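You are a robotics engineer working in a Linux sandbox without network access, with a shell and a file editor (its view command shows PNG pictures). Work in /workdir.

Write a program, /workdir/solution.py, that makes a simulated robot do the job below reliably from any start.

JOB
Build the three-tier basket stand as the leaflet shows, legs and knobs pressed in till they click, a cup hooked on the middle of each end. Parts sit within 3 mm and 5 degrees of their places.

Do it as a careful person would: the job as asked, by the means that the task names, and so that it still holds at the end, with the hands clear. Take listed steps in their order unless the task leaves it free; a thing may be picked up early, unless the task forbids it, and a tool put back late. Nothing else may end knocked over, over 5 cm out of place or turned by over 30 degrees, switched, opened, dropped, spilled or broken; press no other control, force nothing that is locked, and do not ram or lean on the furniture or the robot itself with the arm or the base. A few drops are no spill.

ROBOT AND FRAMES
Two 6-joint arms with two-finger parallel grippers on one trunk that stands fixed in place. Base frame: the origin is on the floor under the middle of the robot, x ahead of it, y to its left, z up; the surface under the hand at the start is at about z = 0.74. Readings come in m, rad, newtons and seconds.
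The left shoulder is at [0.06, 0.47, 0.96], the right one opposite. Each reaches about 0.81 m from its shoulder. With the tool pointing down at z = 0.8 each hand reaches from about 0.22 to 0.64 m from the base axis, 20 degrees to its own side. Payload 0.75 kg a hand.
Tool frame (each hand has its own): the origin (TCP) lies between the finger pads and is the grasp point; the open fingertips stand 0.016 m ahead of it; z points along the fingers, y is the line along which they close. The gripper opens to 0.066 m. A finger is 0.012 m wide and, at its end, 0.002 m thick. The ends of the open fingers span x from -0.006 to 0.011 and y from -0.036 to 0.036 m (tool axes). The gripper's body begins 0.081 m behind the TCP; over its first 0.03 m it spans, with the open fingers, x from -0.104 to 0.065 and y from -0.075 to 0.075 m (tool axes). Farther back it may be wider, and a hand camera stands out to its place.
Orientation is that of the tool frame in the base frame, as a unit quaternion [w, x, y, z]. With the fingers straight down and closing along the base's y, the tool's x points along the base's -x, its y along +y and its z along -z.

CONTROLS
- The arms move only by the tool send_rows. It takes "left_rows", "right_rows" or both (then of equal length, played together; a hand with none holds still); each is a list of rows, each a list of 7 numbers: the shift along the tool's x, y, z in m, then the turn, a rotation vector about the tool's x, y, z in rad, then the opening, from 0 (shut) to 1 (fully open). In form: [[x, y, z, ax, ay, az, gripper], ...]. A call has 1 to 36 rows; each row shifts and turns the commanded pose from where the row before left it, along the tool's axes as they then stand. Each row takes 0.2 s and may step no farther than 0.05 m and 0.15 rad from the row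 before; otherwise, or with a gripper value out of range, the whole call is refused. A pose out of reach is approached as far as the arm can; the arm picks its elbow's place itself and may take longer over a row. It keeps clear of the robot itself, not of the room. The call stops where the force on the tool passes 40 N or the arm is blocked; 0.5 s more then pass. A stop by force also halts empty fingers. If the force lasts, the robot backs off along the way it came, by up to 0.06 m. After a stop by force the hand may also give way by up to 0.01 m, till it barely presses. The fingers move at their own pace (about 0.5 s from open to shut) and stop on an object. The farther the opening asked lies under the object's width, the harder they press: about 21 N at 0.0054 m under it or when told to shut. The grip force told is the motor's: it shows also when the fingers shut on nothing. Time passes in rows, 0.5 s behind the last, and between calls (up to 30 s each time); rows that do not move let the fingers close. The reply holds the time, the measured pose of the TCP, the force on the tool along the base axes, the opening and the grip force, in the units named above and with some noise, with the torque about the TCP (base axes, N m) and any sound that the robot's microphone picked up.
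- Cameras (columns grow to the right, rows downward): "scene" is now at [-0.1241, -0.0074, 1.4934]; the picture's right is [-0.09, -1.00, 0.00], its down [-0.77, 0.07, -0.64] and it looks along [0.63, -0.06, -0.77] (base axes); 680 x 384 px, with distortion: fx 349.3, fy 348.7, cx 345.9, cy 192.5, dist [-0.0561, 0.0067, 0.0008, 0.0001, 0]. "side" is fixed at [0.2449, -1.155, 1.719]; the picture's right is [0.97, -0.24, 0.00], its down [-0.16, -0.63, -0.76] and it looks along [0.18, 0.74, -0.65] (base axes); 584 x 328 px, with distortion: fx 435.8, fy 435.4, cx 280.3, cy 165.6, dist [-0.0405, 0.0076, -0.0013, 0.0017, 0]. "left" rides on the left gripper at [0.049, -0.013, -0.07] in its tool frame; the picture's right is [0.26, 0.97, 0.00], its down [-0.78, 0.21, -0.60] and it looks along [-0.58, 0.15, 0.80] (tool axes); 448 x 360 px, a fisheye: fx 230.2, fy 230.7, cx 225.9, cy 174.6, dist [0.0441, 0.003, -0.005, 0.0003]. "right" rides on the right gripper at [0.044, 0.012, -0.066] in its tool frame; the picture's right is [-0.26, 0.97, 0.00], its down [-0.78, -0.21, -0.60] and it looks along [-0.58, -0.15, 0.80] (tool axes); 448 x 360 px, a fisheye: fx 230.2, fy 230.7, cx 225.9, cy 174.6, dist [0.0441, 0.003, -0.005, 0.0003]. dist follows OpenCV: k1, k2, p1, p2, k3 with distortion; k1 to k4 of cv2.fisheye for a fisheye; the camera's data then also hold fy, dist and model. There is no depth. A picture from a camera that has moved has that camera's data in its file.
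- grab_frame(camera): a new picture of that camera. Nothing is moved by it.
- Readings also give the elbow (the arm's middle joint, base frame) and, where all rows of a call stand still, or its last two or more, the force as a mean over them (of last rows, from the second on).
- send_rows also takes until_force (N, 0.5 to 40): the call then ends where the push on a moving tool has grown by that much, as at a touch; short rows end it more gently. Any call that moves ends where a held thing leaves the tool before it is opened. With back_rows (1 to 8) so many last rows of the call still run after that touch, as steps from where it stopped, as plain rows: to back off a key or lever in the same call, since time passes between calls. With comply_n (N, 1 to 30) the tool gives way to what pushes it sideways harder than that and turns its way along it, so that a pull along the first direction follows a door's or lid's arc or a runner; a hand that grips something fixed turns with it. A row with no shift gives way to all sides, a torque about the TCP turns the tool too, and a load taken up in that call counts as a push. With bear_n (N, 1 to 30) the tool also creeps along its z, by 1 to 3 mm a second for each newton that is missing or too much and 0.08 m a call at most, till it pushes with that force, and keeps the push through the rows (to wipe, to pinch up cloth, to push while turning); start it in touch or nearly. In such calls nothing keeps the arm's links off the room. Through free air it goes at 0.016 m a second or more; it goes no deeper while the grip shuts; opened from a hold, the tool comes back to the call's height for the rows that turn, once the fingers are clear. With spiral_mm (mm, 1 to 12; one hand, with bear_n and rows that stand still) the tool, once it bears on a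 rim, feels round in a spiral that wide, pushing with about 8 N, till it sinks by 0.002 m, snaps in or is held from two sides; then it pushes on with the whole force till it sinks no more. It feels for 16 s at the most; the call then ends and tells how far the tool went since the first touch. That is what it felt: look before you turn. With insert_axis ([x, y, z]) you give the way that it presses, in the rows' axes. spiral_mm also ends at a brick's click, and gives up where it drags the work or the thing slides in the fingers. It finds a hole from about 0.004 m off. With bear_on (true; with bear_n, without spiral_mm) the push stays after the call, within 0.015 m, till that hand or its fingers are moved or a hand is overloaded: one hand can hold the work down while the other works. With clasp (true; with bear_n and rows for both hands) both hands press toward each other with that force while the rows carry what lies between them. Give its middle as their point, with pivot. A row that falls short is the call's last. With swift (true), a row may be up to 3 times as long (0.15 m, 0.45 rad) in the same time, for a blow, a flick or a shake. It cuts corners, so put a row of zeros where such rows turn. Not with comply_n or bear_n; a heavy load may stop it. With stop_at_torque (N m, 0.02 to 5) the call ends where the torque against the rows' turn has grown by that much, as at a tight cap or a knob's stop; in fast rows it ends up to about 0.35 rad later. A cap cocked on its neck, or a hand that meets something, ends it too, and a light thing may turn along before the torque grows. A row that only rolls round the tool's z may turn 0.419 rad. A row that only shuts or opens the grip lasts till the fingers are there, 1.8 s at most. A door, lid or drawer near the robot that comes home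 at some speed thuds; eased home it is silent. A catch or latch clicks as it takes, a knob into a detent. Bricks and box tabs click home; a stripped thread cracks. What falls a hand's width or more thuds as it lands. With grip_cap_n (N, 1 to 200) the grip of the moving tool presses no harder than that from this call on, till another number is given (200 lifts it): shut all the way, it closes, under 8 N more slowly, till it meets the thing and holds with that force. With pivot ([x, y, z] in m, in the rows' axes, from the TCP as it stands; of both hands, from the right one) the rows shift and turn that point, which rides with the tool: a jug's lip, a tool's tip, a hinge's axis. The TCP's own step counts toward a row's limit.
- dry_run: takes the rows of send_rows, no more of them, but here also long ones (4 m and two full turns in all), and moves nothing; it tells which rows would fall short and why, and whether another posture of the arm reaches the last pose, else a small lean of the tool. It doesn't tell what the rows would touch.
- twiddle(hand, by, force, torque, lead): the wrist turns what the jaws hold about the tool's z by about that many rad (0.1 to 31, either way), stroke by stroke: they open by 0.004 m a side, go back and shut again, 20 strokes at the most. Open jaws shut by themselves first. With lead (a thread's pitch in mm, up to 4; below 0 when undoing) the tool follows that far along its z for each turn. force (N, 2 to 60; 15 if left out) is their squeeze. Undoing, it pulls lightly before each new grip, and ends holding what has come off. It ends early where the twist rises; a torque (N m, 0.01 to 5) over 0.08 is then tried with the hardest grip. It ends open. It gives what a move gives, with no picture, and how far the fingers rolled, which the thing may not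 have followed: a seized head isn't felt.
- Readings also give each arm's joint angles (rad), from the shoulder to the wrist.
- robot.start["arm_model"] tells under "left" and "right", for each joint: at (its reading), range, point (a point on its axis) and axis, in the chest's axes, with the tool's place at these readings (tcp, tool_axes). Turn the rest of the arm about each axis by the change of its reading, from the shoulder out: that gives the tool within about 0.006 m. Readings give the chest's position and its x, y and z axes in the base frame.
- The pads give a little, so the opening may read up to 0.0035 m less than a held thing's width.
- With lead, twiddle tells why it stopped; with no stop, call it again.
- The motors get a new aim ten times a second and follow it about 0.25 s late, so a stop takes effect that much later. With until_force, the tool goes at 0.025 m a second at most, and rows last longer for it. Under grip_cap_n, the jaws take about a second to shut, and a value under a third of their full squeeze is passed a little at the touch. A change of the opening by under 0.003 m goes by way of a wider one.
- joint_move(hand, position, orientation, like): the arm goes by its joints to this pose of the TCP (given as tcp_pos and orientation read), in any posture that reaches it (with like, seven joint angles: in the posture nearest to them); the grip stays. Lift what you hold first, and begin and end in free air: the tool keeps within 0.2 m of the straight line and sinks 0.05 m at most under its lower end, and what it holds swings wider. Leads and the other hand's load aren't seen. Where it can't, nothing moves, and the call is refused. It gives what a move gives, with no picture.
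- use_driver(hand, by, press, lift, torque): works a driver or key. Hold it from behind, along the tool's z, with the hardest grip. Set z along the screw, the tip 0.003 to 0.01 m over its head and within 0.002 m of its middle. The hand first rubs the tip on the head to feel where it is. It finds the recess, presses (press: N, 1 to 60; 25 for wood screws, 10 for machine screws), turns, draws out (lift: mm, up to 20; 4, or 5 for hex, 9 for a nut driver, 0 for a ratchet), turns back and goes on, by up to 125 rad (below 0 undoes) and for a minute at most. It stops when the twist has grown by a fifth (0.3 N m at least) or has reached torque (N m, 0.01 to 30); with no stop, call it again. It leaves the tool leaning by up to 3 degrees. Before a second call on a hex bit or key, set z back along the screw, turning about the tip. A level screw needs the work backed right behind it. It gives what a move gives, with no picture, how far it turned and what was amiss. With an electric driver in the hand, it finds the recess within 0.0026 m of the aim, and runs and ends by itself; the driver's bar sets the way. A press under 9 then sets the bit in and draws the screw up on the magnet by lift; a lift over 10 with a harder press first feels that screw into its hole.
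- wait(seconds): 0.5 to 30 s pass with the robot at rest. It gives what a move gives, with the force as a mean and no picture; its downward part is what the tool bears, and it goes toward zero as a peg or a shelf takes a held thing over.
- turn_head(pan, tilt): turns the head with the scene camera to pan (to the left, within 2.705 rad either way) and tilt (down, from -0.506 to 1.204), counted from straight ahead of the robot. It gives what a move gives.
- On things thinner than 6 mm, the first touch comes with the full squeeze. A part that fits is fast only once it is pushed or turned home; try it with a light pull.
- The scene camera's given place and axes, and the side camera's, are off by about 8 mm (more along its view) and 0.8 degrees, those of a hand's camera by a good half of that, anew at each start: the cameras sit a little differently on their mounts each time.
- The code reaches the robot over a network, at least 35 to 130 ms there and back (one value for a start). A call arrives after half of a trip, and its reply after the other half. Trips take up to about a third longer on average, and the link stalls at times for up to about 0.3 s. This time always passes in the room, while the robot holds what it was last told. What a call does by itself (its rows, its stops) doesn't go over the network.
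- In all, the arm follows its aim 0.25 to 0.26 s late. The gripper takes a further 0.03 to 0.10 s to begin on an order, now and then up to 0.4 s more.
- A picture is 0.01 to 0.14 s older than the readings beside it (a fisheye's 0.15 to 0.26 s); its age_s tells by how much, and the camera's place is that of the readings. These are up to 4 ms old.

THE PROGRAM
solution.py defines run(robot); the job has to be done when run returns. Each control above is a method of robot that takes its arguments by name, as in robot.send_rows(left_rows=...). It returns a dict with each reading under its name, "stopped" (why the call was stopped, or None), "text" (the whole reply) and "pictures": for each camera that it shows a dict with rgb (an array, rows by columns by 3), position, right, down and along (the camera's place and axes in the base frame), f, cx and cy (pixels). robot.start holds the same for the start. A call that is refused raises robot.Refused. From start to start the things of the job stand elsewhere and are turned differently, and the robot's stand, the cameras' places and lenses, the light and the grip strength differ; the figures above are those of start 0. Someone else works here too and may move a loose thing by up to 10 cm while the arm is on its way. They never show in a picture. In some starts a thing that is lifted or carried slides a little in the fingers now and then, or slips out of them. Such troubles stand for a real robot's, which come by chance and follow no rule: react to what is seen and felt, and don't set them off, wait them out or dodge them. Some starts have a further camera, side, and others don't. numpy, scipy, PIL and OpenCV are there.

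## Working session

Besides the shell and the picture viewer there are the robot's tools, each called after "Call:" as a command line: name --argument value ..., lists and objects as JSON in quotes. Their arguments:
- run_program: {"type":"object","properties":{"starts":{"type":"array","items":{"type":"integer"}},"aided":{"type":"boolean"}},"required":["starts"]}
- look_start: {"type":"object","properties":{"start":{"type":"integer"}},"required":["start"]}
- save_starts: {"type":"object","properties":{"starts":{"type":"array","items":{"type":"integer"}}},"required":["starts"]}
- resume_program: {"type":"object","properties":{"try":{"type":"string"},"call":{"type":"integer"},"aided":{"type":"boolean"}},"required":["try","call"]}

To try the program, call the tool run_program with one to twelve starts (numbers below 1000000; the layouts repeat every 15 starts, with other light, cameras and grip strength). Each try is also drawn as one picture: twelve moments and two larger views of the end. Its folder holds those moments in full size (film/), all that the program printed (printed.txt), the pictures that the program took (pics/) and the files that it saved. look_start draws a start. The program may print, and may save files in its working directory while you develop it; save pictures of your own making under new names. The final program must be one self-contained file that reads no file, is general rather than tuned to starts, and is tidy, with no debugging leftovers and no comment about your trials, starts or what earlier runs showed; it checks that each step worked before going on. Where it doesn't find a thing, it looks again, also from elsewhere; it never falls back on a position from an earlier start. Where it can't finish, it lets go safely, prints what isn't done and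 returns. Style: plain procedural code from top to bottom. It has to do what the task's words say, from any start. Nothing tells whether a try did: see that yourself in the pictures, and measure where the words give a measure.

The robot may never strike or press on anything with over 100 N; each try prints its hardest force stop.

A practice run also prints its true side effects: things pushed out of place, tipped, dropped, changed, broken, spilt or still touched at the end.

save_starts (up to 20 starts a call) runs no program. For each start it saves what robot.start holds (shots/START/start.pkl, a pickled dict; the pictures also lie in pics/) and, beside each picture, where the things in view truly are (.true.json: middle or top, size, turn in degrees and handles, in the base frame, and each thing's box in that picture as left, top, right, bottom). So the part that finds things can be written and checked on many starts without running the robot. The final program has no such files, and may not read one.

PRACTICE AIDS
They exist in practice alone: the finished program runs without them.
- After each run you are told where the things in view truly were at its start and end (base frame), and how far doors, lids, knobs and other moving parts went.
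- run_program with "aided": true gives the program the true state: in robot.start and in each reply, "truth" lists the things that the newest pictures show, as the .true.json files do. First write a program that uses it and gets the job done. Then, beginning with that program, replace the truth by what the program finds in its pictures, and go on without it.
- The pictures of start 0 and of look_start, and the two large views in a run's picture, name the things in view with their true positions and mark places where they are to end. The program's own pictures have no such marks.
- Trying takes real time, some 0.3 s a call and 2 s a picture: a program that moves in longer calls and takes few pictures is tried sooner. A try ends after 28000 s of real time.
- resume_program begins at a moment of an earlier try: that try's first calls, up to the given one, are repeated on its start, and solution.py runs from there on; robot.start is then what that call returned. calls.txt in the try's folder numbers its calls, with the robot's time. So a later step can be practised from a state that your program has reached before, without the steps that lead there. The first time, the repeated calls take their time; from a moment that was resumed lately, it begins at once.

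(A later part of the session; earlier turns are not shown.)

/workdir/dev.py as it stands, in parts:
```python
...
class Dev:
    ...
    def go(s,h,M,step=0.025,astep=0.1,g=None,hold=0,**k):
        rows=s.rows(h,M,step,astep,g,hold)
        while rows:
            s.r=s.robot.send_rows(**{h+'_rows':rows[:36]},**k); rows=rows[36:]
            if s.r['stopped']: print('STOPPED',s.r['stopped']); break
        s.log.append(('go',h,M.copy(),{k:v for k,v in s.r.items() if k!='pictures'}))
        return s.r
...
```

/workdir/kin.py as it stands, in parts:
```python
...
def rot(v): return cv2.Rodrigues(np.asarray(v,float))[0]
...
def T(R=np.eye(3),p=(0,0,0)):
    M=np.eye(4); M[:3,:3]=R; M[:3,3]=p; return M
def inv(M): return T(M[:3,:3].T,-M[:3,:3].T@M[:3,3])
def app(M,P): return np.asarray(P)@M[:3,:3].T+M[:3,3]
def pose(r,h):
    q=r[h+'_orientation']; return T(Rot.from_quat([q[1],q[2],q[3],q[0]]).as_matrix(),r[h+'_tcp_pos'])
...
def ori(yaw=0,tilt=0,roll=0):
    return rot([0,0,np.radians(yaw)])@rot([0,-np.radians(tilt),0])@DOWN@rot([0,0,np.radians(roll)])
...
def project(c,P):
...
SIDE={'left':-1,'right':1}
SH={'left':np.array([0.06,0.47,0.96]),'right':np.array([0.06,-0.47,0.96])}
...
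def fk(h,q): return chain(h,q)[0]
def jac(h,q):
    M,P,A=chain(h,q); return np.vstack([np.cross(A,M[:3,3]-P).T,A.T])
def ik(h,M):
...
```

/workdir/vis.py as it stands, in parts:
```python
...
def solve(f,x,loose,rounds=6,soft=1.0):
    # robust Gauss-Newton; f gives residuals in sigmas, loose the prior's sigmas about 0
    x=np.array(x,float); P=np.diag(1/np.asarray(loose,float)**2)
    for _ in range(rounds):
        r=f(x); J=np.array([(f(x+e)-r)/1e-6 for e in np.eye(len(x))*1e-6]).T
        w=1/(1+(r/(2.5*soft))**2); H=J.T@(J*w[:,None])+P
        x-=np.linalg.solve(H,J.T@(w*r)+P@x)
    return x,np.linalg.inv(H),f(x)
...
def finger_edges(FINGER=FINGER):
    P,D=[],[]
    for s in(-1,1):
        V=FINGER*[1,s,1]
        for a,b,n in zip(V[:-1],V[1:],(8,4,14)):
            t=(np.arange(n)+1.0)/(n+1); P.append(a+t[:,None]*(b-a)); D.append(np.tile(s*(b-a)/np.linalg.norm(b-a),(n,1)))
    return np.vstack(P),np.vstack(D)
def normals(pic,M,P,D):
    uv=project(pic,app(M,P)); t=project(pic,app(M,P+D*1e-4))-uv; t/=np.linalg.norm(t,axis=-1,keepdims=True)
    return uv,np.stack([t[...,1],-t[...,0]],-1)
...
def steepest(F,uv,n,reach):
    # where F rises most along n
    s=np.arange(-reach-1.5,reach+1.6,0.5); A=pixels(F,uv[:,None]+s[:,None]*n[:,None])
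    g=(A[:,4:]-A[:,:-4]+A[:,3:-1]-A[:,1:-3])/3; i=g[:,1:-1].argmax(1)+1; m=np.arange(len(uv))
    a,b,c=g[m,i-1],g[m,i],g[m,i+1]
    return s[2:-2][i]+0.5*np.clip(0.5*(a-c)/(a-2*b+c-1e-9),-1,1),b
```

View /workdir/tmp/a.png

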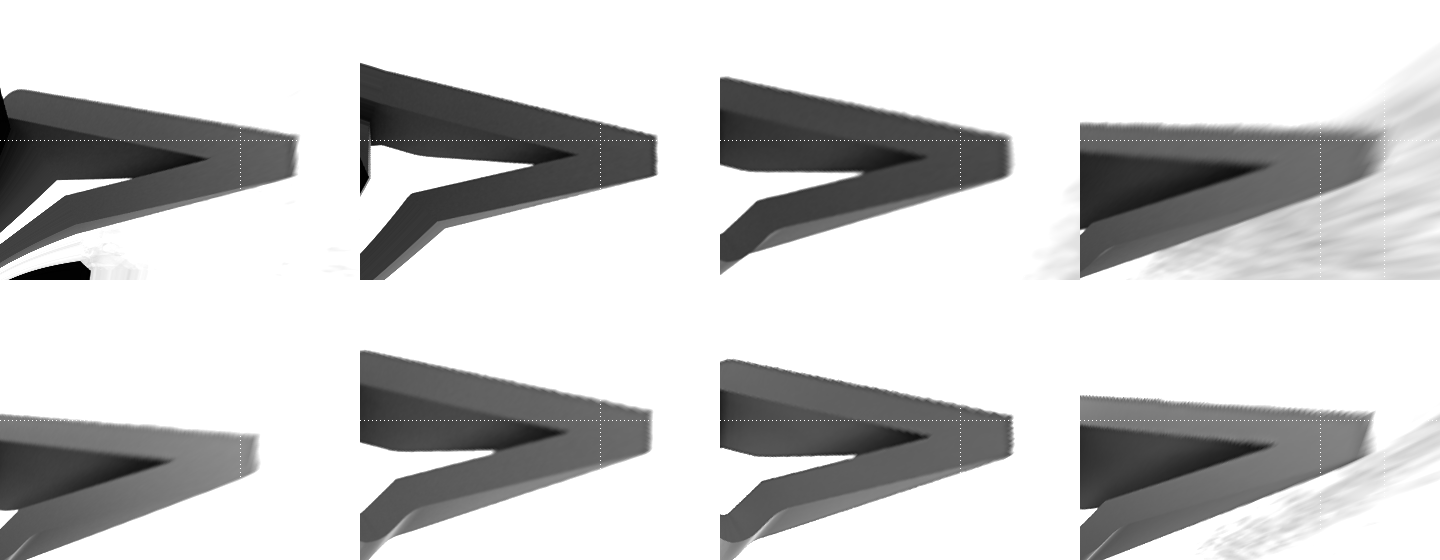

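```bash
cd /workdir; cat > t12.py <<'E'
import pickle
from vis import *
np.set_printoptions(linewidth=200,suppress=True,precision=2)
S=pickle.load(open('tmp/fing.pkl','rb'))
V=np.array([[0.016,0.044,-0.012],[0.009,0.034,0.014],[-0.0015,0.033,0.014],[-0.012,0.036,-0.035]])
X=np.zeros(12+24)
def model(x): return V+x[:12].reshape(4,3),[T(p=x[12+6*i:15+6*i])@C@T(rot(x[15+6*i:18+6*i])) for i,(c,C,m) in enumerate(S)]
for reach in (12,8,4,3,3):
    Vi,Cs=model(X); P,D=finger_edges(Vi); tg=[]
    for (c,_,m),C in zip(S,Cs):
        uv,n=normals(c,inv(C),P,D); s,g=steepest(m,uv,-n,reach); tg.append((uv-n*s[:,None],n,g))
    def f(x):
        Vi,Cs=model(x); P,D=finger_edges(Vi)
        return np.concatenate([((project(c,app(inv(C),P))-u)*n).sum(1)/(0.1*reach) for (c,_,m),C,(u,n,g) in zip(S,Cs,tg)])
    X,cov,r=solve(f,X,[.01,.01,1e-5,.005,.005,.005,.005,.0001,.005,.01,.01,1e-5]+([.0008,.0008,.001]+[.005]*3)*4)
    print(reach,'rms px',np.std(r)*0.1*reach,np.median([t[2] for t in tg]))
print(model(X)[0]*1000); print(X[12:].reshape(4,6)*[1e3,1e3,1e3,57.3,57.3,57.3]); print((r*.3).reshape(4,-1)[[0,3]].round(1))
E
python3 t12.py
```

```text
12 rms px 0.19090408187023306 34.0536
8 rms px 0.1323180095299214 35.323513
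4 rms px 0.11516310539183441 35.182434
3 rms px 0.11240371212806871 35.307026
3 rms px 0.11096375072037809 35.28031
[[ 14.05  44.46 -12.  ]
 [  8.83  33.42  13.68]
 [ -1.08  33.    12.73]
 [-17.78  37.49 -35.  ]]
[[ 0.42 -0.13 -1.27 -0.23  0.04 -0.03]
 [ 0.07  0.45 -0.28  0.06 -0.08  0.06]
 [-0.99  0.89  2.1   0.2   0.45 -0.65]
 [ 0.54 -0.02 -0.51 -0.02  0.06 -0.26]]
[[-0.4 -0.1 -0.   0.2  0.3  0.2  0.1 -0.1 -0.1  0.1 -0.1  0.1 -0.1 -0.   0.1 -0.   0.   0.   0.  -0.1  0.  -0.   0.1 -0.1  0.1  0.   0.1  0.   0.2  0.1  0.1 -0.2 -0.1 -0.2 -0.2  0.1 -0.1  0.1  0.1
   0.   0.1  0.1 -0.  -0.2  0.   0.1 -0.  -0.  -0.  -0.   0.1  0. ]
 [-0.   0.1  0.1  0.1  0.   0.1 -0.  -0.1 -0.1  0.1 -0.   0.  -0.2 -0.1 -0.   0.1  0.2  0.2 -0.1 -0.   0.1 -0.   0.1  0.   0.1 -0.  -0.   0.1  0.   0.1 -0.3 -0.   0.3 -0.1  0.1 -0.2 -0.3 -0.1  0.1
  -0.   0.2  0.   0.2  0.2  0.  -0.  -0.1 -0.1 -0.   0.1 -0.  -0. ]]
```

```bash
cd /workdir; sed -i 's/^FINGER=.*/FINGER=np.array([[0.01405,0.04446,-0.012],[0.00883,0.03342,0.01368],[-0.00108,0.033,0.01273],[-0.01778,0.03749,-0.035]])/' vis.py
cat > solution.py <<'E'
import sys
sys.path.insert(0,'/workdir')
from dev import *
def run(robot):
    d=Dev(robot); rng=np.random.default_rng(5); out=[]
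    print(robot.dry_run(right_rows=[[0.01,0,0,0,0,0,1]]))
    for k,(p,yaw,tilt) in enumerate((([0.55,0.12,0.92],35,35),([0.33,0.3,0.9],30,0),([0.55,0.12,1.05],35,55))):
        Q={}
        for h in SH:
            s=SIDE[h]; M=T(ori(s*yaw,tilt),np.array(p)*[1,-s,1]); d.go(h,M); Q[h]=ik(h,M)
        for i in range(30):
            amp=[0.05,0.02,0.01][i%3]; rows={}
            for h in SH:
                c=(Q[h] if i%3==0 else ik(h,d.cmd[h]))+rng.uniform(-1,1,6)*amp*[.5,.5,1,1.5,1.5,1.5]
                rows[h+'_rows']=d.rows(h,fk(h,c),0.012,0.05)
            n=max(len(v) for v in rows.values())
            rows={k:v+[[0,0,0,0,0,0,1]]*(n-len(v)) for k,v in rows.items()}
            r=robot.send_rows(**rows); r2=robot.wait(seconds=0.5)
            out.append((k,{h:d.cmd[h].copy() for h in SH},r,r2))
    pickle.dump(out,open('log.pkl','wb'))
E

```

```text
(no output)
```

Call:
run_program --starts '[1,2]'

```text
start 1: the program ran to its end; ended at 210 s after 187 calls; force stops 0; side effects: none; picture: runs/005_start1/film.png
truly, at the start (base frame, m): yellow tier basket middle [0.41, 0.145, 0.766], turned -90.0 degrees; green tier basket middle [0.392, -0.332, 0.766], turned 12.0 degrees; hook-on cup middle [0.557, -0.58, 0.762], turned -173.0 degrees; hook-on cup middle [0.548, 0.298, 0.767], turned -43.0 degrees; push-in leg middle [0.565, 0.035, 0.793], turned -90.0 degrees; push-in leg middle [0.565, 0.082, 0.793], turned -90.0 degrees; push-in leg middle [0.565, 0.129, 0.793], turned -90.0 degrees; push-in leg middle [0.565, 0.176, 0.793], turned -90.0 degrees; push-in leg middle [0.565, -0.255, 0.793], turned -90.0 degrees; push-in leg middle [0.565, -0.302, 0.793], turned -90.0 degrees; push-in leg middle [0.565, -0.349, 0.793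], turned -90.0 degrees; push-in leg middle [0.565, -0.396, 0.793], turned -90.0 degrees; corner knob middle [0.35, -0.105, 0.764], turned 98.0 degrees; corner knob middle [0.303, 0.129, 0.755], turned 156.0 degrees; corner knob middle [0.294, -0.065, 0.755], turned 50.0 degrees; corner knob middle [0.378, -0.142, 0.764], turned 16.0 degrees
truly, at the end (base frame, m): yellow tier basket middle [0.41, 0.145, 0.766], turned -90.0 degrees; green tier basket middle [0.392, -0.332, 0.766], turned 12.0 degrees; hook-on cup middle [0.557, -0.58, 0.762], turned -173.0 degrees; hook-on cup middle [0.548, 0.298, 0.767], turned -43.0 degrees; push-in leg middle [0.565, 0.035, 0.793], turned -90.0 degrees; push-in leg middle [0.565, 0.082, 0.793], turned -90.0 degrees; push-in leg middle [0.565, 0.129, 0.793], turned -90.0 degrees; push-in leg middle [0.565, 0.176, 0.793], turned -90.0 degrees; push-in leg middle [0.565, -0.255, 0.793], turned -90.0 degrees; push-in leg middle [0.565, -0.302, 0.793], turned -90.0 degrees; push-in leg middle [0.565, -0.349, 0.793], turned -90.0 degrees; push-in leg middle [0.565, -0.396, 0.793], turned -90.0 degrees; corner knob middle [0.35, -0.105, 0.764], turned 98.0 degrees; corner knob middle [0.303, 0.129, 0.755], turned 156.0 degrees; corner knob middle [0.294, -0.065, 0.755], turned 50.0 degrees; corner knob middle [0.378, -0.142, 0.764], turned 16.0 degrees
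{'stopped': None, 'text': 'every row is in reach', 'every row is in reach': '', 'pictures': {}}

start 2: the program ran to its end; ended at 205 s after 187 calls; force stops 0; side effects: none; picture: runs/005_start2/film.png
truly, at the start (base frame, m): yellow tier basket middle [0.373, 0.116, 0.766], turned 88.0 degrees; green tier basket middle [0.391, -0.454, 0.766], turned -175.0 degrees; hook-on cup middle [0.366, -0.257, 0.771], turned -36.0 degrees; hook-on cup middle [0.522, 0.359, 0.762], turned 54.0 degrees; push-in leg middle [0.565, 0.035, 0.793], turned -90.0 degrees; push-in leg middle [0.565, 0.082, 0.793], turned -90.0 degrees; push-in leg middle [0.565, 0.129, 0.793], turned -90.0 degrees; push-in leg middle [0.565, 0.176, 0.793], turned -90.0 degrees; push-in leg middle [0.565, -0.255, 0.793], turned -90.0 degrees; push-in leg middle [0.565, -0.302, 0.793], turned -90.0 degrees; push-in leg middle [0.565, -0.349, 0.793], turned -90.0 degrees; push-in leg middle [0.565, -0.396, 0.793], turned -90.0 degrees; corner knob middle [0.304, -0.229, 0.755], turned 17.0 degrees; corner knob middle [0.604, -0.243, 0.764], turned 10.0 degrees; corner knob middle [0.389, -0.163, 0.764], turned -36.0 degrees; corner knob middle [0.481, 0.044, 0.764], turned -155.0 degrees
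truly, at the end (base frame, m): yellow tier basket middle [0.373, 0.116, 0.766], turned 88.0 degrees; green tier basket middle [0.391, -0.454, 0.766], turned -175.0 degrees; hook-on cup middle [0.366, -0.257, 0.771], turned -36.0 degrees; hook-on cup middle [0.522, 0.359, 0.762], turned 54.0 degrees; push-in leg middle [0.565, 0.035, 0.793], turned -90.0 degrees; push-in leg middle [0.565, 0.082, 0.793], turned -90.0 degrees; push-in leg middle [0.565, 0.129, 0.793], turned -90.0 degrees; push-in leg middle [0.565, 0.176, 0.793], turned -90.0 degrees; push-in leg middle [0.565, -0.255, 0.793], turned -90.0 degrees; push-in leg middle [0.565, -0.302, 0.793], turned -90.0 degrees; push-in leg middle [0.565, -0.349, 0.793], turned -90.0 degrees; push-in leg middle [0.565, -0.396, 0.793], turned -90.0 degrees; corner knob middle [0.304, -0.229, 0.755], turned 17.0 degrees; corner knob middle [0.604, -0.243, 0.764], turned 10.0 degrees; corner knob middle [0.389, -0.163, 0.764], turned -36.0 degrees; corner knob middle [0.481, 0.044, 0.764], turned -155.0 degrees
{'stopped': None, 'text': 'every row is in reach', 'every row is in reach': '', 'pictures': {}}
```

```bash
cd /workdir; head -3 runs/005_start1/printed.txt; cat > t13.py <<'E'
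import pickle
from kin import *
from scipy.optimize import least_squares
np.set_printoptions(linewidth=200,suppress=True,precision=1)
for run in ('005_start1','005_start2'):
  out=pickle.load(open(f'runs/{run}/log.pkl','rb'))
  for h in SH:
    for k in range(3):
        O=[o for o in out if o[0]==k]
        c=np.array([ik(h,o[1][h]) for o in O]); q=np.array([ik(h,pose(o[2],h)) for o in O]); q2=np.array([ik(h,pose(o[3],h)) for o in O])
        tau=np.array([jac(h,a).T@np.r_[o[3][h+'_force'],o[3][h+'_torque']] for a,o in zip(q2,O)])
        res=[]
        for j in range(6):
            def f(x): return (np.clip(q2[:-1,j],c[1:,j]+x[1]-x[0],c[1:,j]+x[1]+x[0])-q2[1:,j])*1000
            s=least_squares(f,[0.005,0]); K=np.polyfit(c[:,j]-q2[:,j],tau[:,j],1)
            res.append((s.x[0]*1000,s.x[1]*1000,s.fun.std(),K[0],(tau[:,j]-np.polyval(K,c[:,j]-q2[:,j])).std()/abs(K[0])*1000))
        res=np.array(res).T
        print(run[-1],h[0],k,'band',res[0],'bias',res[1],'res',res[2],'K',res[3].round(),'est',res[4],'creep %.1f'%np.mean([np.linalg.norm(pose(o[2],h)[:3,3]-pose(o[3],h)[:3,3])*1000 for o in O]))
E
python3 t13.py | sed 's/ \+/ /g'
```

```text
{'stopped': None, 'text': 'every row is in reach', 'every row is in reach': '', 'pictures': {}}
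1 l 0 band [ 5.1 14.2 5.8 3.5 1.3 4.3] bias [-0.8 7.6 1.6 15.5 3.4 -5. ] res [1.3 1.4 2.5 5.4 3.9 5.8] K [-29. -37. -87. -5. -41. -1.] est [ 8.1 8.4 4.6 13. 9.5 34.7] creep 0.6
1 l 1 band [6.4 9.1 6.3 2.1 3.1 4.2] bias [ 2.2 -1.2 4.3 11.8 -0.6 -5.2] res [2.1 1.8 2.6 2.8 3.6 4.7] K [-14. -12. -78. -3. -25. -3.] est [11.9 25.3 6.4 36.3 12.1 13.3] creep 0.5
1 l 2 band [ 6. 13.2 6.2 1.9 1.9 1.8] bias [-0.9 6.4 4. 13.6 5. -6.1] res [2.2 0.9 2.9 8.7 3.3 9.1] K [ -0. -43. -82. -3. -24. 1.] est [1093.2 8.5 4.8 20.9 13. 36.7] creep 0.6
1 r 0 band [ 4.7 13.9 3.5 1.9 2.5 3.8] bias [ 0.1 10.8 -1.9 12.9 6.7 -6.6] res [0.8 1.7 2.6 3.5 4. 4.6] K [ -5. -43. -98. 4. -51. -2.] est [70.8 8.8 5.7 13. 6.5 12. ] creep 0.5
1 r 1 band [4.5 9.4 6.2 3.7 2.3 4.4] bias [-1.9 1.8 1.5 8.8 -0.6 -5.9] res [1.5 2.3 2.8 1.9 3.3 3.5] K [ -9. -33. -74. -20. -9. -5.] est [19.2 9. 6.2 4.8 38.6 9.3] creep 0.5
1 r 2 band [ 4.9 12.4 8.2 9. 3.1 7.3] bias [ -3.5 7.5 -2.2 20.2 8.2 -14.7] res [1.2 1.6 3.7 8.1 3.9 8.4] K [-32. -43. -69. -2. 15. -0.] est [ 12.7 10.7 7.9 35.3 25.4 324.6] creep 0.5
2 l 0 band [ 5.5 12.9 6.3 3.3 2.1 3.3] bias [-1. 8.7 -2.3 8.7 7.3 -2.3] res [1. 1.2 2.1 4.6 3.1 5.2] K [ -15. -23. -128. -6. -63. -2.] est [19. 15.1 2.4 12.1 7.1 16. ] creep 0.6
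2 l 1 band [6. 7.1 8. 2.2 1.4 5.7] bias [ 1.2 -1.6 1.7 6.7 -0.3 -2.4] res [1.6 1. 1.4 2.7 2.5 4.2] K [ -9. -31. -89. -9. -17. -4.] est [13.5 9.5 3.5 8.2 20.4 8.8] creep 0.4
2 l 2 band [ 5.3 11.6 7.3 2.5 2.8 3.4] bias [-1. 7.1 -1.1 9.6 9.5 -5.4] res [1.2 0.8 2.3 5.8 3.5 6.3] K [ -24. -58. -102. 3. -31. -2.] est [12.6 8.8 4.1 19.5 12.5 19.1] creep 0.6
2 r 0 band [ 3.7 13.1 5.8 1.7 2.3 4.4] bias [-0.7 9.5 -1.1 7.8 6.6 -1.6] res [0.7 1.1 2.4 4.6 4.2 4.8] K [-21. -38. -82. 5. -50. -3.] est [17.5 11.2 7.4 16.4 7.2 11.9] creep 0.5
2 r 1 band [3.5 8.3 7.5 2.9 1.3 3.6] bias [-1. -0.7 1.7 7.1 -1.8 -2.2] res [1.3 1.5 2. 2.5 2.8 3.5] K [-14. -24. -80. -18. 0. -3.] est [ 13.8 13.6 4.6 5.8 1606.6 9.2] creep 0.4
2 r 2 band [ 4. 11.7 7.5 0.7 3.6 4.3] bias [-1.3 7.1 0.1 9.6 5.9 -5.7] res [0.9 1. 2.9 8. 3.5 8.5] K [-15. -42. -87. -1. 2. -1.] est [ 22.9 8.6 5.1 64.9 165.7 50.6] creep 0.5
```

```bash
cd /workdir; cat > t14.py <<'E'
import pickle
from kin import *
np.set_printoptions(linewidth=200,suppress=True,precision=0)
out=pickle.load(open(f'runs/005_start1/log.pkl','rb')); h='right'
O=[o for o in out if o[0]==0][:22]
c=np.array([ik(h,o[1][h]) for o in O]); q2=np.array([ik(h,pose(o[3],h)) for o in O])
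tau=np.array([jac(h,a).T@np.r_[o[3][h+'_force'],o[3][h+'_torque']] for a,o in zip(q2,O)])
for i in range(1,len(O)):
    print('dc',*['%4d'%v for v in (c[i]-c[i-1])*1000],'| dq',*['%4d'%v for v in (q2[i]-q2[i-1])*1000],'| c-q',*['%3d'%v for v in (c[i]-q2[i])*1000],'| tau',*['%3d'%v for v in tau[i]*100])
E
python3 t14.py
```

```text
dc    3   -8    2  -13   22  -26 | dq    0    0   -1  -11   15  -33 | c-q   0 -26   3 -13  -2   9 | tau -22  60 -26  -2 -36   0
dc    2   -4    0   -1   -8   -5 | dq    0   -3   -1   -4   -3    3 | c-q   1 -28   4 -10  -6   0 | tau  40  87   0   6 -17   0
dc  -14   27   72  -58  -35   31 | dq   -8    0   77  -51  -46   18 | c-q  -3   0   0 -17   3  13 | tau -26 -42 -48  -4 -19  -1
dc   -2    8    2  -15   14   10 | dq    0    4    0  -11   17    3 | c-q  -4   3   2 -21   1  19 | tau -40 -51 -57  -6 -24   1
dc    1   -1    5   -9   -3    8 | dq    0    0    7  -13   -1   16 | c-q  -3   2   0 -16  -1  12 | tau   0 -38   2  -2   8  -2
dc   29  -15  -16   75  -26   28 | dq   19    0  -15   71  -20   29 | c-q   5 -12   0 -12  -7  11 | tau  24  14  28   1  18  -1
dc    2    8   16  -10   29  -18 | dq    2    0   11  -10   21  -11 | c-q   6  -4   5 -12   0   3 | tau -24 -39 -56  -7 -29  -1
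dc   -3    0   -4    0    1  -11 | dq    0    0   -1   -2    9  -14 | c-q   1  -4   1 -10  -6   6 | tau -56   0  63  -7  40   3
dc  -22   29    5  -44  -22   47 | dq  -16   24   -1  -40  -14   42 | c-q  -4   0   8 -14 -15  11 | tau  -6 -34 -14  -4   2  -4
dc    0    3    7  -29  -27  -21 | dq    0    1    7  -22  -36  -20 | c-q  -3   2   8 -21  -6  10 | tau -12 -105 -84   3 -25   4
dc   -1   -1   -1    5    8   13 | dq    0    2    0   -3    5   17 | c-q  -4  -1   7 -12  -3   6 | tau  14 -63 -69  -1 -27  -2
dc    9  -12  -41    0   25  -84 | dq    0    0  -32   -2   30  -75 | c-q   4 -13  -2 -10  -8  -2 | tau -13  85  77   3  27   4
dc    0    1    9    1    3    0 | dq    0    0    1    3   -1   -2 | c-q   4 -10   5 -12  -3   0 | tau  23  35 -42   6 -30   2
dc    2    4   -4   -1   -7  -13 | dq    2    0    0   -5    0  -10 | c-q   4  -5   1  -9 -10  -4 | tau -36   8  33  -2  21   3
dc  -24  -33    9   28   11   74 | dq  -13  -13    1   33    8   63 | c-q  -5 -25   8 -14  -7   6 | tau  30  25 -70   7 -47   3
dc   -6   -3  -16   26   -8  -19 | dq   -7   -7   -2   24   -6  -18 | c-q  -4 -21  -4 -12  -8   5 | tau  58 119  28  12  -4   2
dc    3   -2    2   12  -11   10 | dq    0   -1    0   10  -11    9 | c-q   0 -22  -3 -10  -9   6 | tau   6 124  12  -4 -18  -5
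dc   36   37   -5  -55   79   -2 | dq   32    7   -1  -56   75    0 | c-q   3   7  -6  -9  -4   3 | tau -13 -38  70  -1  52  -1
dc   -5   -8    1   -3  -28  -20 | dq    0    1   -9    0  -18  -24 | c-q  -2  -2   4 -13 -15   7 | tau   2  -2  78   1  56  -1
dc    3   -4   -8   12    5   -7 | dq    0    0   -1    5   -2    2 | c-q   1  -7  -2  -6  -7  -2 | tau  34  65  98   7  45   1
dc  -26   -7   32   39  -90   21 | dq  -21    0   23   49  -87   10 | c-q  -3 -15   6 -16 -10   9 | tau -37  56  -3  -4 -16   2
```

```bash
cd /workdir; cat > solution.py <<'E'
import sys
sys.path.insert(0,'/workdir')
from dev import *
np.set_printoptions(linewidth=200,suppress=True,precision=1)
def run(robot):
    d=Dev(robot); h='right'; out=[]
    def show(tag,r):
        M=pose(r,h); q=ik(h,M); c=ik(h,d.cmd[h]); w=np.r_[r[h+'_force'],r[h+'_torque']]
        print(tag,'p',M[:3,3]*1000,'c-p',(d.cmd[h][:3,3]-M[:3,3])*1000,'F',w[:3],'c-q',((c-q)*1000).round(),'tau',jac(h,q).T@w,r['stopped'],r['t']); out.append((c,q,w))
    R=ori(-10,25); P=np.array([0.6,-0.5,0.80])
    show('go',d.go(h,T(R,P+[0,0,.1]),g=0)); show('go',d.go(h,T(R,P)))
    for z in (0.76,0.74,0.73,0.72,0.71,0.70):
        show(z,d.go(h,T(R,[*P[:2],z]),0.005,hold=3))
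    for dv in ([0.01,0,0],[-0.01,0,0],[0,0.015,0],[0,-0.015,0],[0,0,0]):
        show('lat',d.go(h,T(R,np.r_[P[:2],0.70]+dv),0.005,hold=3))
    for rv in ([0.08,0,0],[-0.08,0,0],[0,0.08,0],[0,-.08,0],[0,0,0]):
        show('rot',d.go(h,T(R@rot(rv),np.r_[P[:2],0.70]),0.005,hold=3))
    show('up',d.go(h,T(R,P)))
    r=d.go(h,T(R,[*P[:2],0.70]),0.005,until_force=4); show('until',r); print(r['text'][:10],[ (k,v) for k,v in r.items() if not k.startswith(('left','right','chest','head','text'))])
    show('wait',robot.wait(seconds=1))
    d.cmd[h]=pose(r,h)
    show('up 50',d.go(h,T(p=[0,0,.05])@d.cmd[h]))
    show('dn 45',d.go(h,T(p=[0,0,-.045])@d.cmd[h]))
    r=robot.send_rows(right_rows=[[0,0,0,0,0,0,0]]*15,bear_n=15,insert_axis=list(d.cmd[h][:3,:3].T@[0,0,-1])); show('bear',r); print([ (k,v) for k,v in r.items() if not k.startswith(('left','right','chest','head','text'))])
    show('wait',robot.wait(seconds=1))
    d.cmd[h]=pose(r,h)
    show('up 50',d.go(h,T(p=[0,0,.05])@d.cmd[h]))
    c,q,w=map(np.array,zip(*out[:19])); tau=np.array([jac(h,a).T@b for a,b in zip(q,w)])
    print([np.polyfit((c-q)[:,j],tau[:,j],1).round(2) for j in range(6)])
E

```

```text
(no output)
```

Call:
run_program --starts '[3]'

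```text
start 3: the program ran to its end; ended at 52 s after 26 calls; force stops 2, the hardest at 41 N; side effects: none; picture: runs/006_start3/film.png
truly, at the start (base frame, m): yellow tier basket middle [0.418, 0.218, 0.766], turned 81.0 degrees; green tier basket middle [0.41, -0.353, 0.766], turned 139.0 degrees; hook-on cup middle [0.615, -0.459, 0.762], turned -48.0 degrees; hook-on cup middle [0.675, 0.354, 0.762], turned -82.0 degrees; push-in leg middle [0.565, 0.085, 0.793], turned -90.0 degrees; push-in leg middle [0.565, 0.132, 0.793], turned -90.0 degrees; push-in leg middle [0.565, 0.179, 0.793], turned -90.0 degrees; push-in leg middle [0.565, 0.226, 0.793], turned -90.0 degrees; push-in leg middle [0.565, -0.205, 0.793], turned -90.0 degrees; push-in leg middle [0.565, -0.252, 0.793], turned -90.0 degrees; push-in leg middle [0.565, -0.299, 0.793], turned -90.0 degrees; push-in leg middle [0.565, -0.346, 0.793], turned -90.0 degrees; corner knob middle [0.299, 0.166, 0.755], turned 67.0 degrees; corner knob middle [0.331, 0.066, 0.764], turned -176.0 degrees; corner knob middle [0.3, 0.117, 0.755], turned -5.0 degrees; corner knob middle [0.608, -0.057, 0.764], turned -64.0 degrees
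truly, at the end (base frame, m): yellow tier basket middle [0.418, 0.218, 0.766], turned 81.0 degrees; green tier basket middle [0.41, -0.353, 0.766], turned 139.0 degrees; hook-on cup middle [0.641, -0.437, 0.762], turned -23.0 degrees; hook-on cup middle [0.675, 0.354, 0.762], turned -82.0 degrees; push-in leg middle [0.565, 0.085, 0.793], turned -90.0 degrees; push-in leg middle [0.565, 0.132, 0.793], turned -90.0 degrees; push-in leg middle [0.565, 0.179, 0.793], turned -90.0 degrees; push-in leg middle [0.565, 0.226, 0.793], turned -90.0 degrees; push-in leg middle [0.565, -0.205, 0.793], turned -90.0 degrees; push-in leg middle [0.565, -0.252, 0.793], turned -90.0 degrees; push-in leg middle [0.565, -0.299, 0.793], turned -90.0 degrees; push-in leg middle [0.565, -0.346, 0.793], turned -90.0 degrees; corner knob middle [0.299, 0.166, 0.755], turned 67.0 degrees; corner knob middle [0.331, 0.066, 0.764], turned -176.0 degrees; corner knob middle [0.3, 0.117, 0.755], turned -5.0 degrees; corner knob middle [0.608, -0.057, 0.764], turned -64.0 degrees
5] c-p [-12.4   0.6 -60.5] F [-0.9 -0.9  3.7] c-q [   2.  132.  -18. -167.  -56.  158.] tau [-0.6 -1.8 -0.7 -0.1 -0.   0. ] None 33.8
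rot p [ 608.  -497.5  760.7] c-p [ -8.   -2.5 -60.7] F [-4.   0.3  1.5] c-q [ -2. 141. -44. -59. -36.  45.] tau [ 0.  -0.   1.1  0.   0.5  0. ] None 35.2
up p [ 600.3 -497.1  847.4] c-p [ -0.3  -2.9 -47.4] F [-1.2  0.2 -1.8] c-q [ -1. 101.  -3. -38. -68.  23.] tau [ 0.1  1.1  1.   0.   0.3 -0. ] None 36.8
STOPPED stopped in row 21 (right hand): the force on the tool changed by as much as was asked; the commanded pose now lies on the row's line, as far along as the tool got
until p [ 607.5 -497.4  767.8] c-p [ -7.5  -2.6 -67.8] F [ 0.8 -0.4 -1.9] c-q [ -1. 156. -34. -80. -76.  67.] tau [-0.2  0.9  0.2 -0.   0.   0. ] stopped in row 21 (right hand): the force on the tool changed by as much as was asked; the commanded pose now lies on the row's line, as far along as the tool got 41.5
t: 41.5
le [('stopped', "stopped in row 21 (right hand): the force on the tool changed by as much as was asked; the commanded pose now lies on the row's line, as far along as the tool got"), ('t', 41.5), ('stops so far', '2, the hardest at 41 N'), ('stopped in row 21 (right hand)', "the force on the tool changed by as much as was asked; the commanded pose now lies on the row's line, as far along as the tool got"), ('pictures', {})]
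wait p [ 607.5 -497.4  768. ] c-p [ -7.5  -2.6 -68. ] F [-0.1  0.5 -1.5] c-q [ -1. 156. -32. -89. -80.  76.] tau [ 0.3  0.8  0.5  0.   0.1 -0. ] None 43.1
up 50 p [ 605.4 -497.6  811.8] c-p [2.1 0.2 6. ] F [ 0.6  0.2 -2.1] c-q [  1. -10.  -3.  -1.   2.  -1.] tau [0.1 1.  0.4 0.  0.  0. ] None 44.3
dn 45 p [ 610.5 -497.4  783.7] c-p [ -3.    0.  -10.9] F [-2.  -0.7  0.9] c-q [  1.  20.   2. -10.  -7.  14.] tau [-0.5 -0.1  0.5 -0.   0.3  0. ] None 45.2
bear p [ 613.2 -497.6  759.9] c-p [-5.7  0.2 12.9] F [-12.8   1.1  16. ] c-q [ -0. -38.  10.  25.  52. -22.] tau [ 0.2 -6.   0.3  0.   1.  -0. ] None 48.8
[('stopped', None), ('t', 48.8), ('stops so far', '2, the hardest at 41 N'), ('pictures', {})]
wait p [ 613.4 -497.6  759.9] c-p [-5.9  0.2 12.9] F [-11.6   0.6  15.5] c-q [ -0. -38.  11.  25.  51. -22.] tau [-0.  -6.  -0.  -0.   0.9  0. ] None 50.4
up 50 p [ 610.4 -497.7  787.7] c-p [ 2.8  0.1 22.2] F [ 3.6  0.  -2. ] c-q [  1. -45.   3.   5.  20.  -9.] tau [ 0.1  0.5 -0.7  0.  -0.5  0. ] None 51.6
[array([-51.4,  -0.2]), array([15.2, -3.1]), array([-48.5,  -0.7]), array([0.7, 0. ]), array([1.2, 0.5]), array([ 0., -0.])]
```

```bash
cd /workdir; head -22 runs/006_start3/printed.txt | sed 's/ \+/ /g'
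```

```text
go p [ 594.9 -496.6 894.6] c-p [ 5.1 -3.4 5.4] F [-4.6 1. -0.5] c-q [ -0. 1. -16. -23. -1. 10.] tau [0.4 0.6 1.7 0.2 1. 0. ] None 4.6
go p [ 601.2 -496.5 801.1] c-p [-1.2 -3.5 -1.1] F [2.3 0.4 1.1] c-q [ -0. 0. 4. -38. -2. 28.] tau [ 0.3 -0.9 -1.1 0. -0.5 -0. ] None 5.9
0.76 p [ 600.1 -496.5 761.1] c-p [-0.1 -3.5 -1.1] F [1.5 0.1 1.5] c-q [ -1. 3. 0. -39. -2. 28.] tau [ 0.1 -1.1 -1. -0. -0.4 -0. ] None 8.9
0.74 p [ 602.9 -496.8 759.4] c-p [ -2.9 -3.2 -19.4] F [-19.8 0.6 28.1] c-q [ -2. 43. -6. -42. -19. 35.] tau [ -0.2 -10.8 -0.3 -0.1 1.7 -0. ] None 11.1
STOPPED stopped in row 3 (right hand): the force on the tool passed its limit at 41 N (the readings are from after the stop); the commanded pose is now the measured one
0.73 p [ 605. -496.9 760.1] c-p [ -5. -3.1 -30.1] F [-3.9 -0.3 7.3] c-q [ -2. 65. -8. -50. -32. 34.] tau [-0.3 -3.2 -0.7 -0.1 0.1 -0. ] stopped in row 3 (right hand): the force on the tool passed its limit at 41 N (the readings are from after the stop); the commanded pose is now the measured one 12.3
0.72 p [ 606.4 -496.8 759.8] c-p [ -6.4 -3.2 -39.8] F [-9.9 -0.3 10.8] c-q [ -2. 88. -14. -58. -39. 47.] tau [-0.4 -3.7 0.7 -0.1 1. -0. ] None 14.1
0.71 p [ 608. -497. 759.5] c-p [ -8. -3. -49.5] F [-20.7 0.2 24.9] c-q [ -3. 110. -20. -57. -47. 47.] tau [-0.4 -9. 0.9 -0.1 1.9 -0.1] None 15.8
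STOPPED stopped in row 4 (right hand): the force on the tool passed its limit at 40 N (the readings are from after the stop); the commanded pose is now the measured one
0.7 p [ 611. -496.7 760.3] c-p [-11. -3.3 -60.3] F [ 0.1 -0.5 2.3] c-q [ -3. 132. -24. -67. -53. 54.] tau [-0.3 -1.3 -0.7 -0.1 -0.2 -0. ] stopped in row 4 (right hand): the force on the tool passed its limit at 40 N (the readings are from after the stop); the commanded pose is now the measured one 17.2
lat p [ 619.3 -497.1 762.3] c-p [ -9.3 -2.9 -62.3] F [-3.8 0. 2. ] c-q [ -3. 138. -32. -57. -54. 40.] tau [-0.1 -0.4 0.7 0. 0.4 0. ] None 19.0
lat p [ 606.2 -496.3 760.6] c-p [-16.2 -3.7 -60.6] F [ 6.4 -0.5 0. ] c-q [ -4. 126. -9. -75. -49. 66.] tau [-0.1 -1.3 -2.5 -0.1 -1.1 -0. ] None 21.2
lat p [ 609. -485.1 761.4] c-p [ -9. 0.1 -61.4] F [-4.2 -1. 1. ] c-q [ 4. 139. -33. -79. -51. 71.] tau [-0.6 0.2 1.3 -0. 0.6 -0. ] None 23.1
lat p [ 608.4 -509.2 760.9] c-p [ -8.4 -5.8 -60.9] F [-2.5 -0.1 0.9] c-q [ -7. 139. -35. -66. -55. 50.] tau [-0.1 0.1 0.7 -0. 0.4 -0. ] None 25.7
lat p [ 609.2 -499.2 761.1] c-p [ -9.2 -0.8 -61.1] F [-2.4 -1.1 0.9] c-q [ 2. 137. -29. -76. -57. 66.] tau [-0.6 -0.1 0.6 -0.1 0.3 -0. ] None 27.7
rot p [ 608.8 -498.5 761.7] c-p [ -8.8 -1.5 -61.7] F [-4.8 -0.3 0.5] c-q [ -1. 142. -40. -72. -37. 64.] tau [-0.3 0.6 1.6 0.1 0.7 0. ] None 29.1
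rot p [ 613.3 -495.2 761.9] c-p [-13.3 -4.8 -61.9] F [ 1.1 0.6 -1.4] c-q [ -7. 132. -21. -11. -52. -6.] tau [ 0.3 0.5 -0. 0. -0.1 0. ] None 30.7
rot p [ 608.8 -499.7 761.6] c-p [ -8.8 -0.3 -61.6] F [-4.9 -0.8 1.4] c-q [ 5. 139. -37. -51. -43. 43.] tau [-0.6 0.2 1.4 -0.1 0.8 -0. ] None 32.2
rot p [ 612.4 -500.6 760.5] c-p [-12.4 0.6 -60.5] F [-0.9 -0.9 3.7] c-q [ 2. 132. -18. -167. -56. 158.] tau [-0.6 -1.8 -0.7 -0.1 -0. 0. ] None 33.8
rot p [ 608. -497.5 760.7] c-p [ -8. -2.5 -60.7] F [-4. 0.3 1.5] c-q [ -2. 141. -44. -59. -36. 45.] tau [ 0. -0. 1.1 0. 0.5 0. ] None 35.2
up p [ 600.3 -497.1 847.4] c-p [ -0.3 -2.9 -47.4] F [-1.2 0.2 -1.8] c-q [ -1. 101. -3. -38. -68. 23.] tau [ 0.1 1.1 1. 0. 0.3 -0. ] None 36.8
STOPPED stopped in row 21 (right hand): the force on the tool changed by as much as was asked; the commanded pose now lies on the row's line, as far along as the tool got
```

```bash
cd /workdir; cat > solution.py <<'E'
import sys,time
sys.path.insert(0,'/workdir')
from dev import *
np.set_printoptions(linewidth=200,suppress=True,precision=1)
def run(robot):
    d=Dev(robot); h='right'; out=[]; rng=np.random.default_rng(1)
    def show(tag,r):
        M=pose(r,h); q=ik(h,M); c=ik(h,d.cmd[h]); w=np.r_[r[h+'_force'],r[h+'_torque']]
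        out.append((tag,c,q,w,r['t'],r['stopped']))
    def jm(M):
        x,y,z,w=Rot.from_matrix(M[:3,:3]).as_quat(); d.cmd[h]=M
        return robot.joint_move(hand=h,position=list(M[:3,3]),orientation=[w,x,y,z],like=list(np.insert(ik(h,M),2,0)))
    R=ori(0,25); P=np.array([0.62,-0.47,0.80]); Q=ik(h,T(R,P+[0,0,.06]))
    show('go',d.go(h,T(R,P+[0,0,.1]),g=0))
    t0=time.time()
    for i in range(18):
        c=(Q if i%3==0 else ik(h,d.cmd[h]))+rng.uniform(-1,1,6)*[0.05,0.02,0.01][i%3]*[.5,.5,1,1.5,1.5,1.5]
        show('jm',jm(fk(h,c)))
    print((time.time()-t0)/18)
    show('jm',jm(T(R,P)))
    show('dn',d.go(h,T(R,[*P[:2],0.755]),0.005,hold=3))
    q0=out[-1][2]; K=np.array([200,250,200,50,60,20.])
    for F in ([0,0,-8],[0,0,-16],[0,0,-24],[8,0,-24],[-8,0,-24],[0,8,-24],[0,-8,-24],[0,0,-24],[0,0,-8],[0,0,0]):
        c=out[-1][2]+jac(h,q0)[:3].T@F/K
        show('F%s'%F,d.go(h,fk(h,c),0.005,0.03,hold=3)); show('w',robot.wait(seconds=1))
    show('up',d.go(h,T(R,P)))
    pickle.dump(out,open('log.pkl','wb'))
E

```

```text
(no output)
```

Call:
run_program --starts '[0]'

```text
start 0: the program ran to its end; ended at 60 s after 42 calls; force stops 0; side effects: none; picture: runs/007_start0/film.png
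truly, at the start (base frame, m): yellow tier basket middle [0.403, 0.241, 0.766], turned -47.0 degrees; green tier basket middle [0.41, -0.365, 0.766], turned -90.0 degrees; hook-on cup middle [0.508, -0.568, 0.762], turned -168.0 degrees; hook-on cup middle [0.662, 0.276, 0.762], turned -15.0 degrees; push-in leg middle [0.565, 0.035, 0.793], turned -90.0 degrees; push-in leg middle [0.565, 0.082, 0.793], turned -90.0 degrees; push-in leg middle [0.565, 0.129, 0.793], turned -90.0 degrees; push-in leg middle [0.565, 0.176, 0.793], turned -90.0 degrees; push-in leg middle [0.565, -0.255, 0.793], turned -90.0 degrees; push-in leg middle [0.565, -0.302, 0.793], turned -90.0 degrees; push-in leg middle [0.565, -0.349, 0.793], turned -90.0 degrees; push-in leg middle [0.565, -0.396, 0.793], turned -90.0 degrees; corner knob middle [0.597, -0.101, 0.764], turned -159.0 degrees; corner knob middle [0.311, -0.243, 0.764], turned -24.0 degrees; corner knob middle [0.448, 0.022, 0.764], turned -152.0 degrees; corner knob middle [0.401, -0.062, 0.764], turned 9.0 degrees
truly, at the end (base frame, m): yellow tier basket middle [0.403, 0.241, 0.766], turned -47.0 degrees; green tier basket middle [0.41, -0.365, 0.766], turned -90.0 degrees; hook-on cup middle [0.508, -0.568, 0.762], turned -168.0 degrees; hook-on cup middle [0.662, 0.276, 0.762], turned -15.0 degrees; push-in leg middle [0.565, 0.035, 0.793], turned -90.0 degrees; push-in leg middle [0.565, 0.082, 0.793], turned -90.0 degrees; push-in leg middle [0.565, 0.129, 0.793], turned -90.0 degrees; push-in leg middle [0.565, 0.176, 0.793], turned -90.0 degrees; push-in leg middle [0.565, -0.255, 0.793], turned -90.0 degrees; push-in leg middle [0.565, -0.302, 0.793], turned -90.0 degrees; push-in leg middle [0.565,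 -0.349, 0.793], turned -90.0 degrees; push-in leg middle [0.564, -0.396, 0.793], turned -89.0 degrees; corner knob middle [0.597, -0.101, 0.764], turned -159.0 degrees; corner knob middle [0.311, -0.243, 0.764], turned -24.0 degrees; corner knob middle [0.448, 0.022, 0.764], turned -152.0 degrees; corner knob middle [0.401, -0.062, 0.764], turned 8.0 degrees
0.4004651705423991
```

```bash
cd /workdir; cat > t15.py <<'E'
import pickle,sys
from kin import *
out=pickle.load(open(sys.argv[1]+'/log.pkl','rb')); h='right'
for a,b in zip(out,out[1:]):
    tag,c,q,w,t,st=b
    if tag[0]=='F': nm=tag; continue
    print((nm if tag=='w' else tag).replace(' ',''),'%.1f'%(t-a[4]),*(['dq',*['%d'%v for v in (q-a[2])*1000]] if tag=='jm' else ['F',*w[:3],'p',*(fk(h,q)[:3,3]*1000).round(1)]),'| c-q',*['%.0f'%v for v in (c-q)*1000],'| tau',*['%.0f'%v for v in -jac(h,q).T@w*100],st or '')
E
python3 t15.py runs/007_start0
```

```text
jm 0.9 dq 0 89 -3 38 -113 0 | c-q -3 -9 -4 9 -15 -7 | tau -8 -48 -85 -0 -49 -0 
jm 0.7 dq 0 1 0 -19 3 -7 | c-q 3 -13 -1 -0 -3 3 | tau 49 79 89 8 38 1 
jm 0.8 dq 0 0 2 -1 -4 -3 | c-q 2 -11 -7 -0 -9 3 | tau 5 19 -48 2 -41 3 
jm 0.8 dq -15 -8 53 -68 14 82 | c-q -4 -38 2 -2 -1 5 | tau -10 -46 77 -4 64 -0 
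jm 0.8 dq 0 0 4 -11 -17 27 | c-q 5 -32 -2 -5 -4 6 | tau 34 32 123 6 66 -1 
jm 0.8 dq 1 -1 3 1 0 14 | c-q 4 -35 -3 2 -0 4 | tau 21 -34 99 14 74 9 
jm 0.8 dq -10 0 -19 -21 40 -54 | c-q -4 -21 -17 -4 -0 -2 | tau 3 -122 -136 -8 -53 -5 
jm 0.7 dq 0 0 4 -7 -1 9 | c-q -2 -25 -8 4 2 4 | tau 23 3 53 7 34 1 
jm 0.8 dq 0 1 0 11 1 8 | c-q -5 -23 -4 1 -9 5 | tau -24 28 52 0 24 5 
jm 0.9 dq 0 -10 22 103 31 -68 | c-q 4 -34 -4 9 3 -8 | tau -10 4 117 -5 78 -2 
jm 0.7 dq -1 -8 4 17 26 -11 | c-q 0 -35 -2 5 -3 -9 | tau -8 -10 112 -7 80 -4 
jm 0.8 dq 0 -1 6 21 -10 -13 | c-q -3 -33 -3 -3 -3 4 | tau 37 23 144 6 85 -3 
jm 0.9 dq 38 0 -22 -157 -38 85 | c-q 0 -7 -19 2 -5 -1 | tau 3 -79 -172 -4 -93 1 
jm 0.8 dq 2 9 0 -12 15 -9 | c-q 4 -9 -12 -1 -4 -8 | tau -32 -19 -111 -21 -63 -8 
jm 0.8 dq 0 0 -1 -4 0 -14 | c-q 7 -14 -4 -6 -8 0 | tau 3 27 1 -7 -9 -5 
jm 0.8 dq -7 0 -20 12 -73 -45 | c-q -5 -29 -16 4 -9 -6 | tau 11 -117 -115 -5 -48 -5 
jm 0.7 dq -6 0 -6 11 2 -4 | c-q -7 -27 -15 6 -3 -6 | tau -16 -46 -31 -5 -8 -1 
jm 0.8 dq 0 0 -1 2 3 -8 | c-q -3 -26 -7 -2 -5 -6 | tau -52 -60 5 -9 20 -2 
jm 0.9 dq 0 100 37 49 -114 26 | c-q -7 -7 -1 14 -7 -8 | tau -31 29 13 0 0 4 
dn 3.2 F -7.8 0.5 12.9 p 620.6 -468.8 758.5 | c-q -3 7 -1 8 -3 -18 | tau -22 553 93 -12 -44 -8 
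F[0,0,-8] 1.5 F -2.3 -0.2 16.0 p 620.7 -468.7 758.5 | c-q -1 17 17 6 4 2 | tau 13 855 414 1 97 -2 
F[0,0,-16] 1.5 F 2.5 -0.1 18.9 p 620.7 -468.8 758.4 | c-q 1 35 27 -7 19 9 | tau 5 1127 699 1 221 0 
F[0,0,-24] 1.5 F 8.7 0.2 27.9 p 620.8 -468.9 758.2 | c-q 0 54 36 0 38 0 | tau -13 1737 1193 3 390 3 
F[8,0,-24] 1.5 F -2.7 -0.1 29.5 p 620.9 -468.8 758.0 | c-q -1 47 21 5 13 -3 | tau 3 1578 793 2 179 1 
F[-8,0,-24] 1.5 F 16.4 0.4 29.7 p 620.7 -468.8 758.1 | c-q -1 61 51 8 59 -1 | tau -24 2003 1551 7 556 4 
F[0,8,-24] 1.5 F 3.7 -3.1 28.0 p 620.7 -468.6 758.2 | c-q 22 54 37 15 34 -4 | tau 171 1655 1021 36 314 5 
F[0,-8,-24] 1.5 F 4.8 3.7 28.1 p 620.8 -468.7 758.0 | c-q -23 53 40 -7 31 3 | tau -206 1681 1064 -32 334 -5 
F[0,0,-24] 1.5 F 3.1 0.7 29.5 p 620.8 -468.6 758.0 | c-q -1 54 35 8 37 -9 | tau -42 1721 1038 3 310 3 
F[0,0,-8] 1.5 F -2.1 0.0 18.8 p 620.7 -468.5 758.3 | c-q 0 19 12 -4 11 2 | tau -2 993 486 7 102 4 
F[0,0,0] 1.5 F -6.0 0.7 10.6 p 620.6 -468.3 758.5 | c-q -1 0 1 5 -3 -3 | tau -41 464 94 -6 -28 0 
up 1.0 F 1.3 -0.5 -2.0 p 612.6 -467.2 777.9 | c-q -7 -39 1 11 -5 -10 | tau 29 -82 -9 5 14 -1 
```

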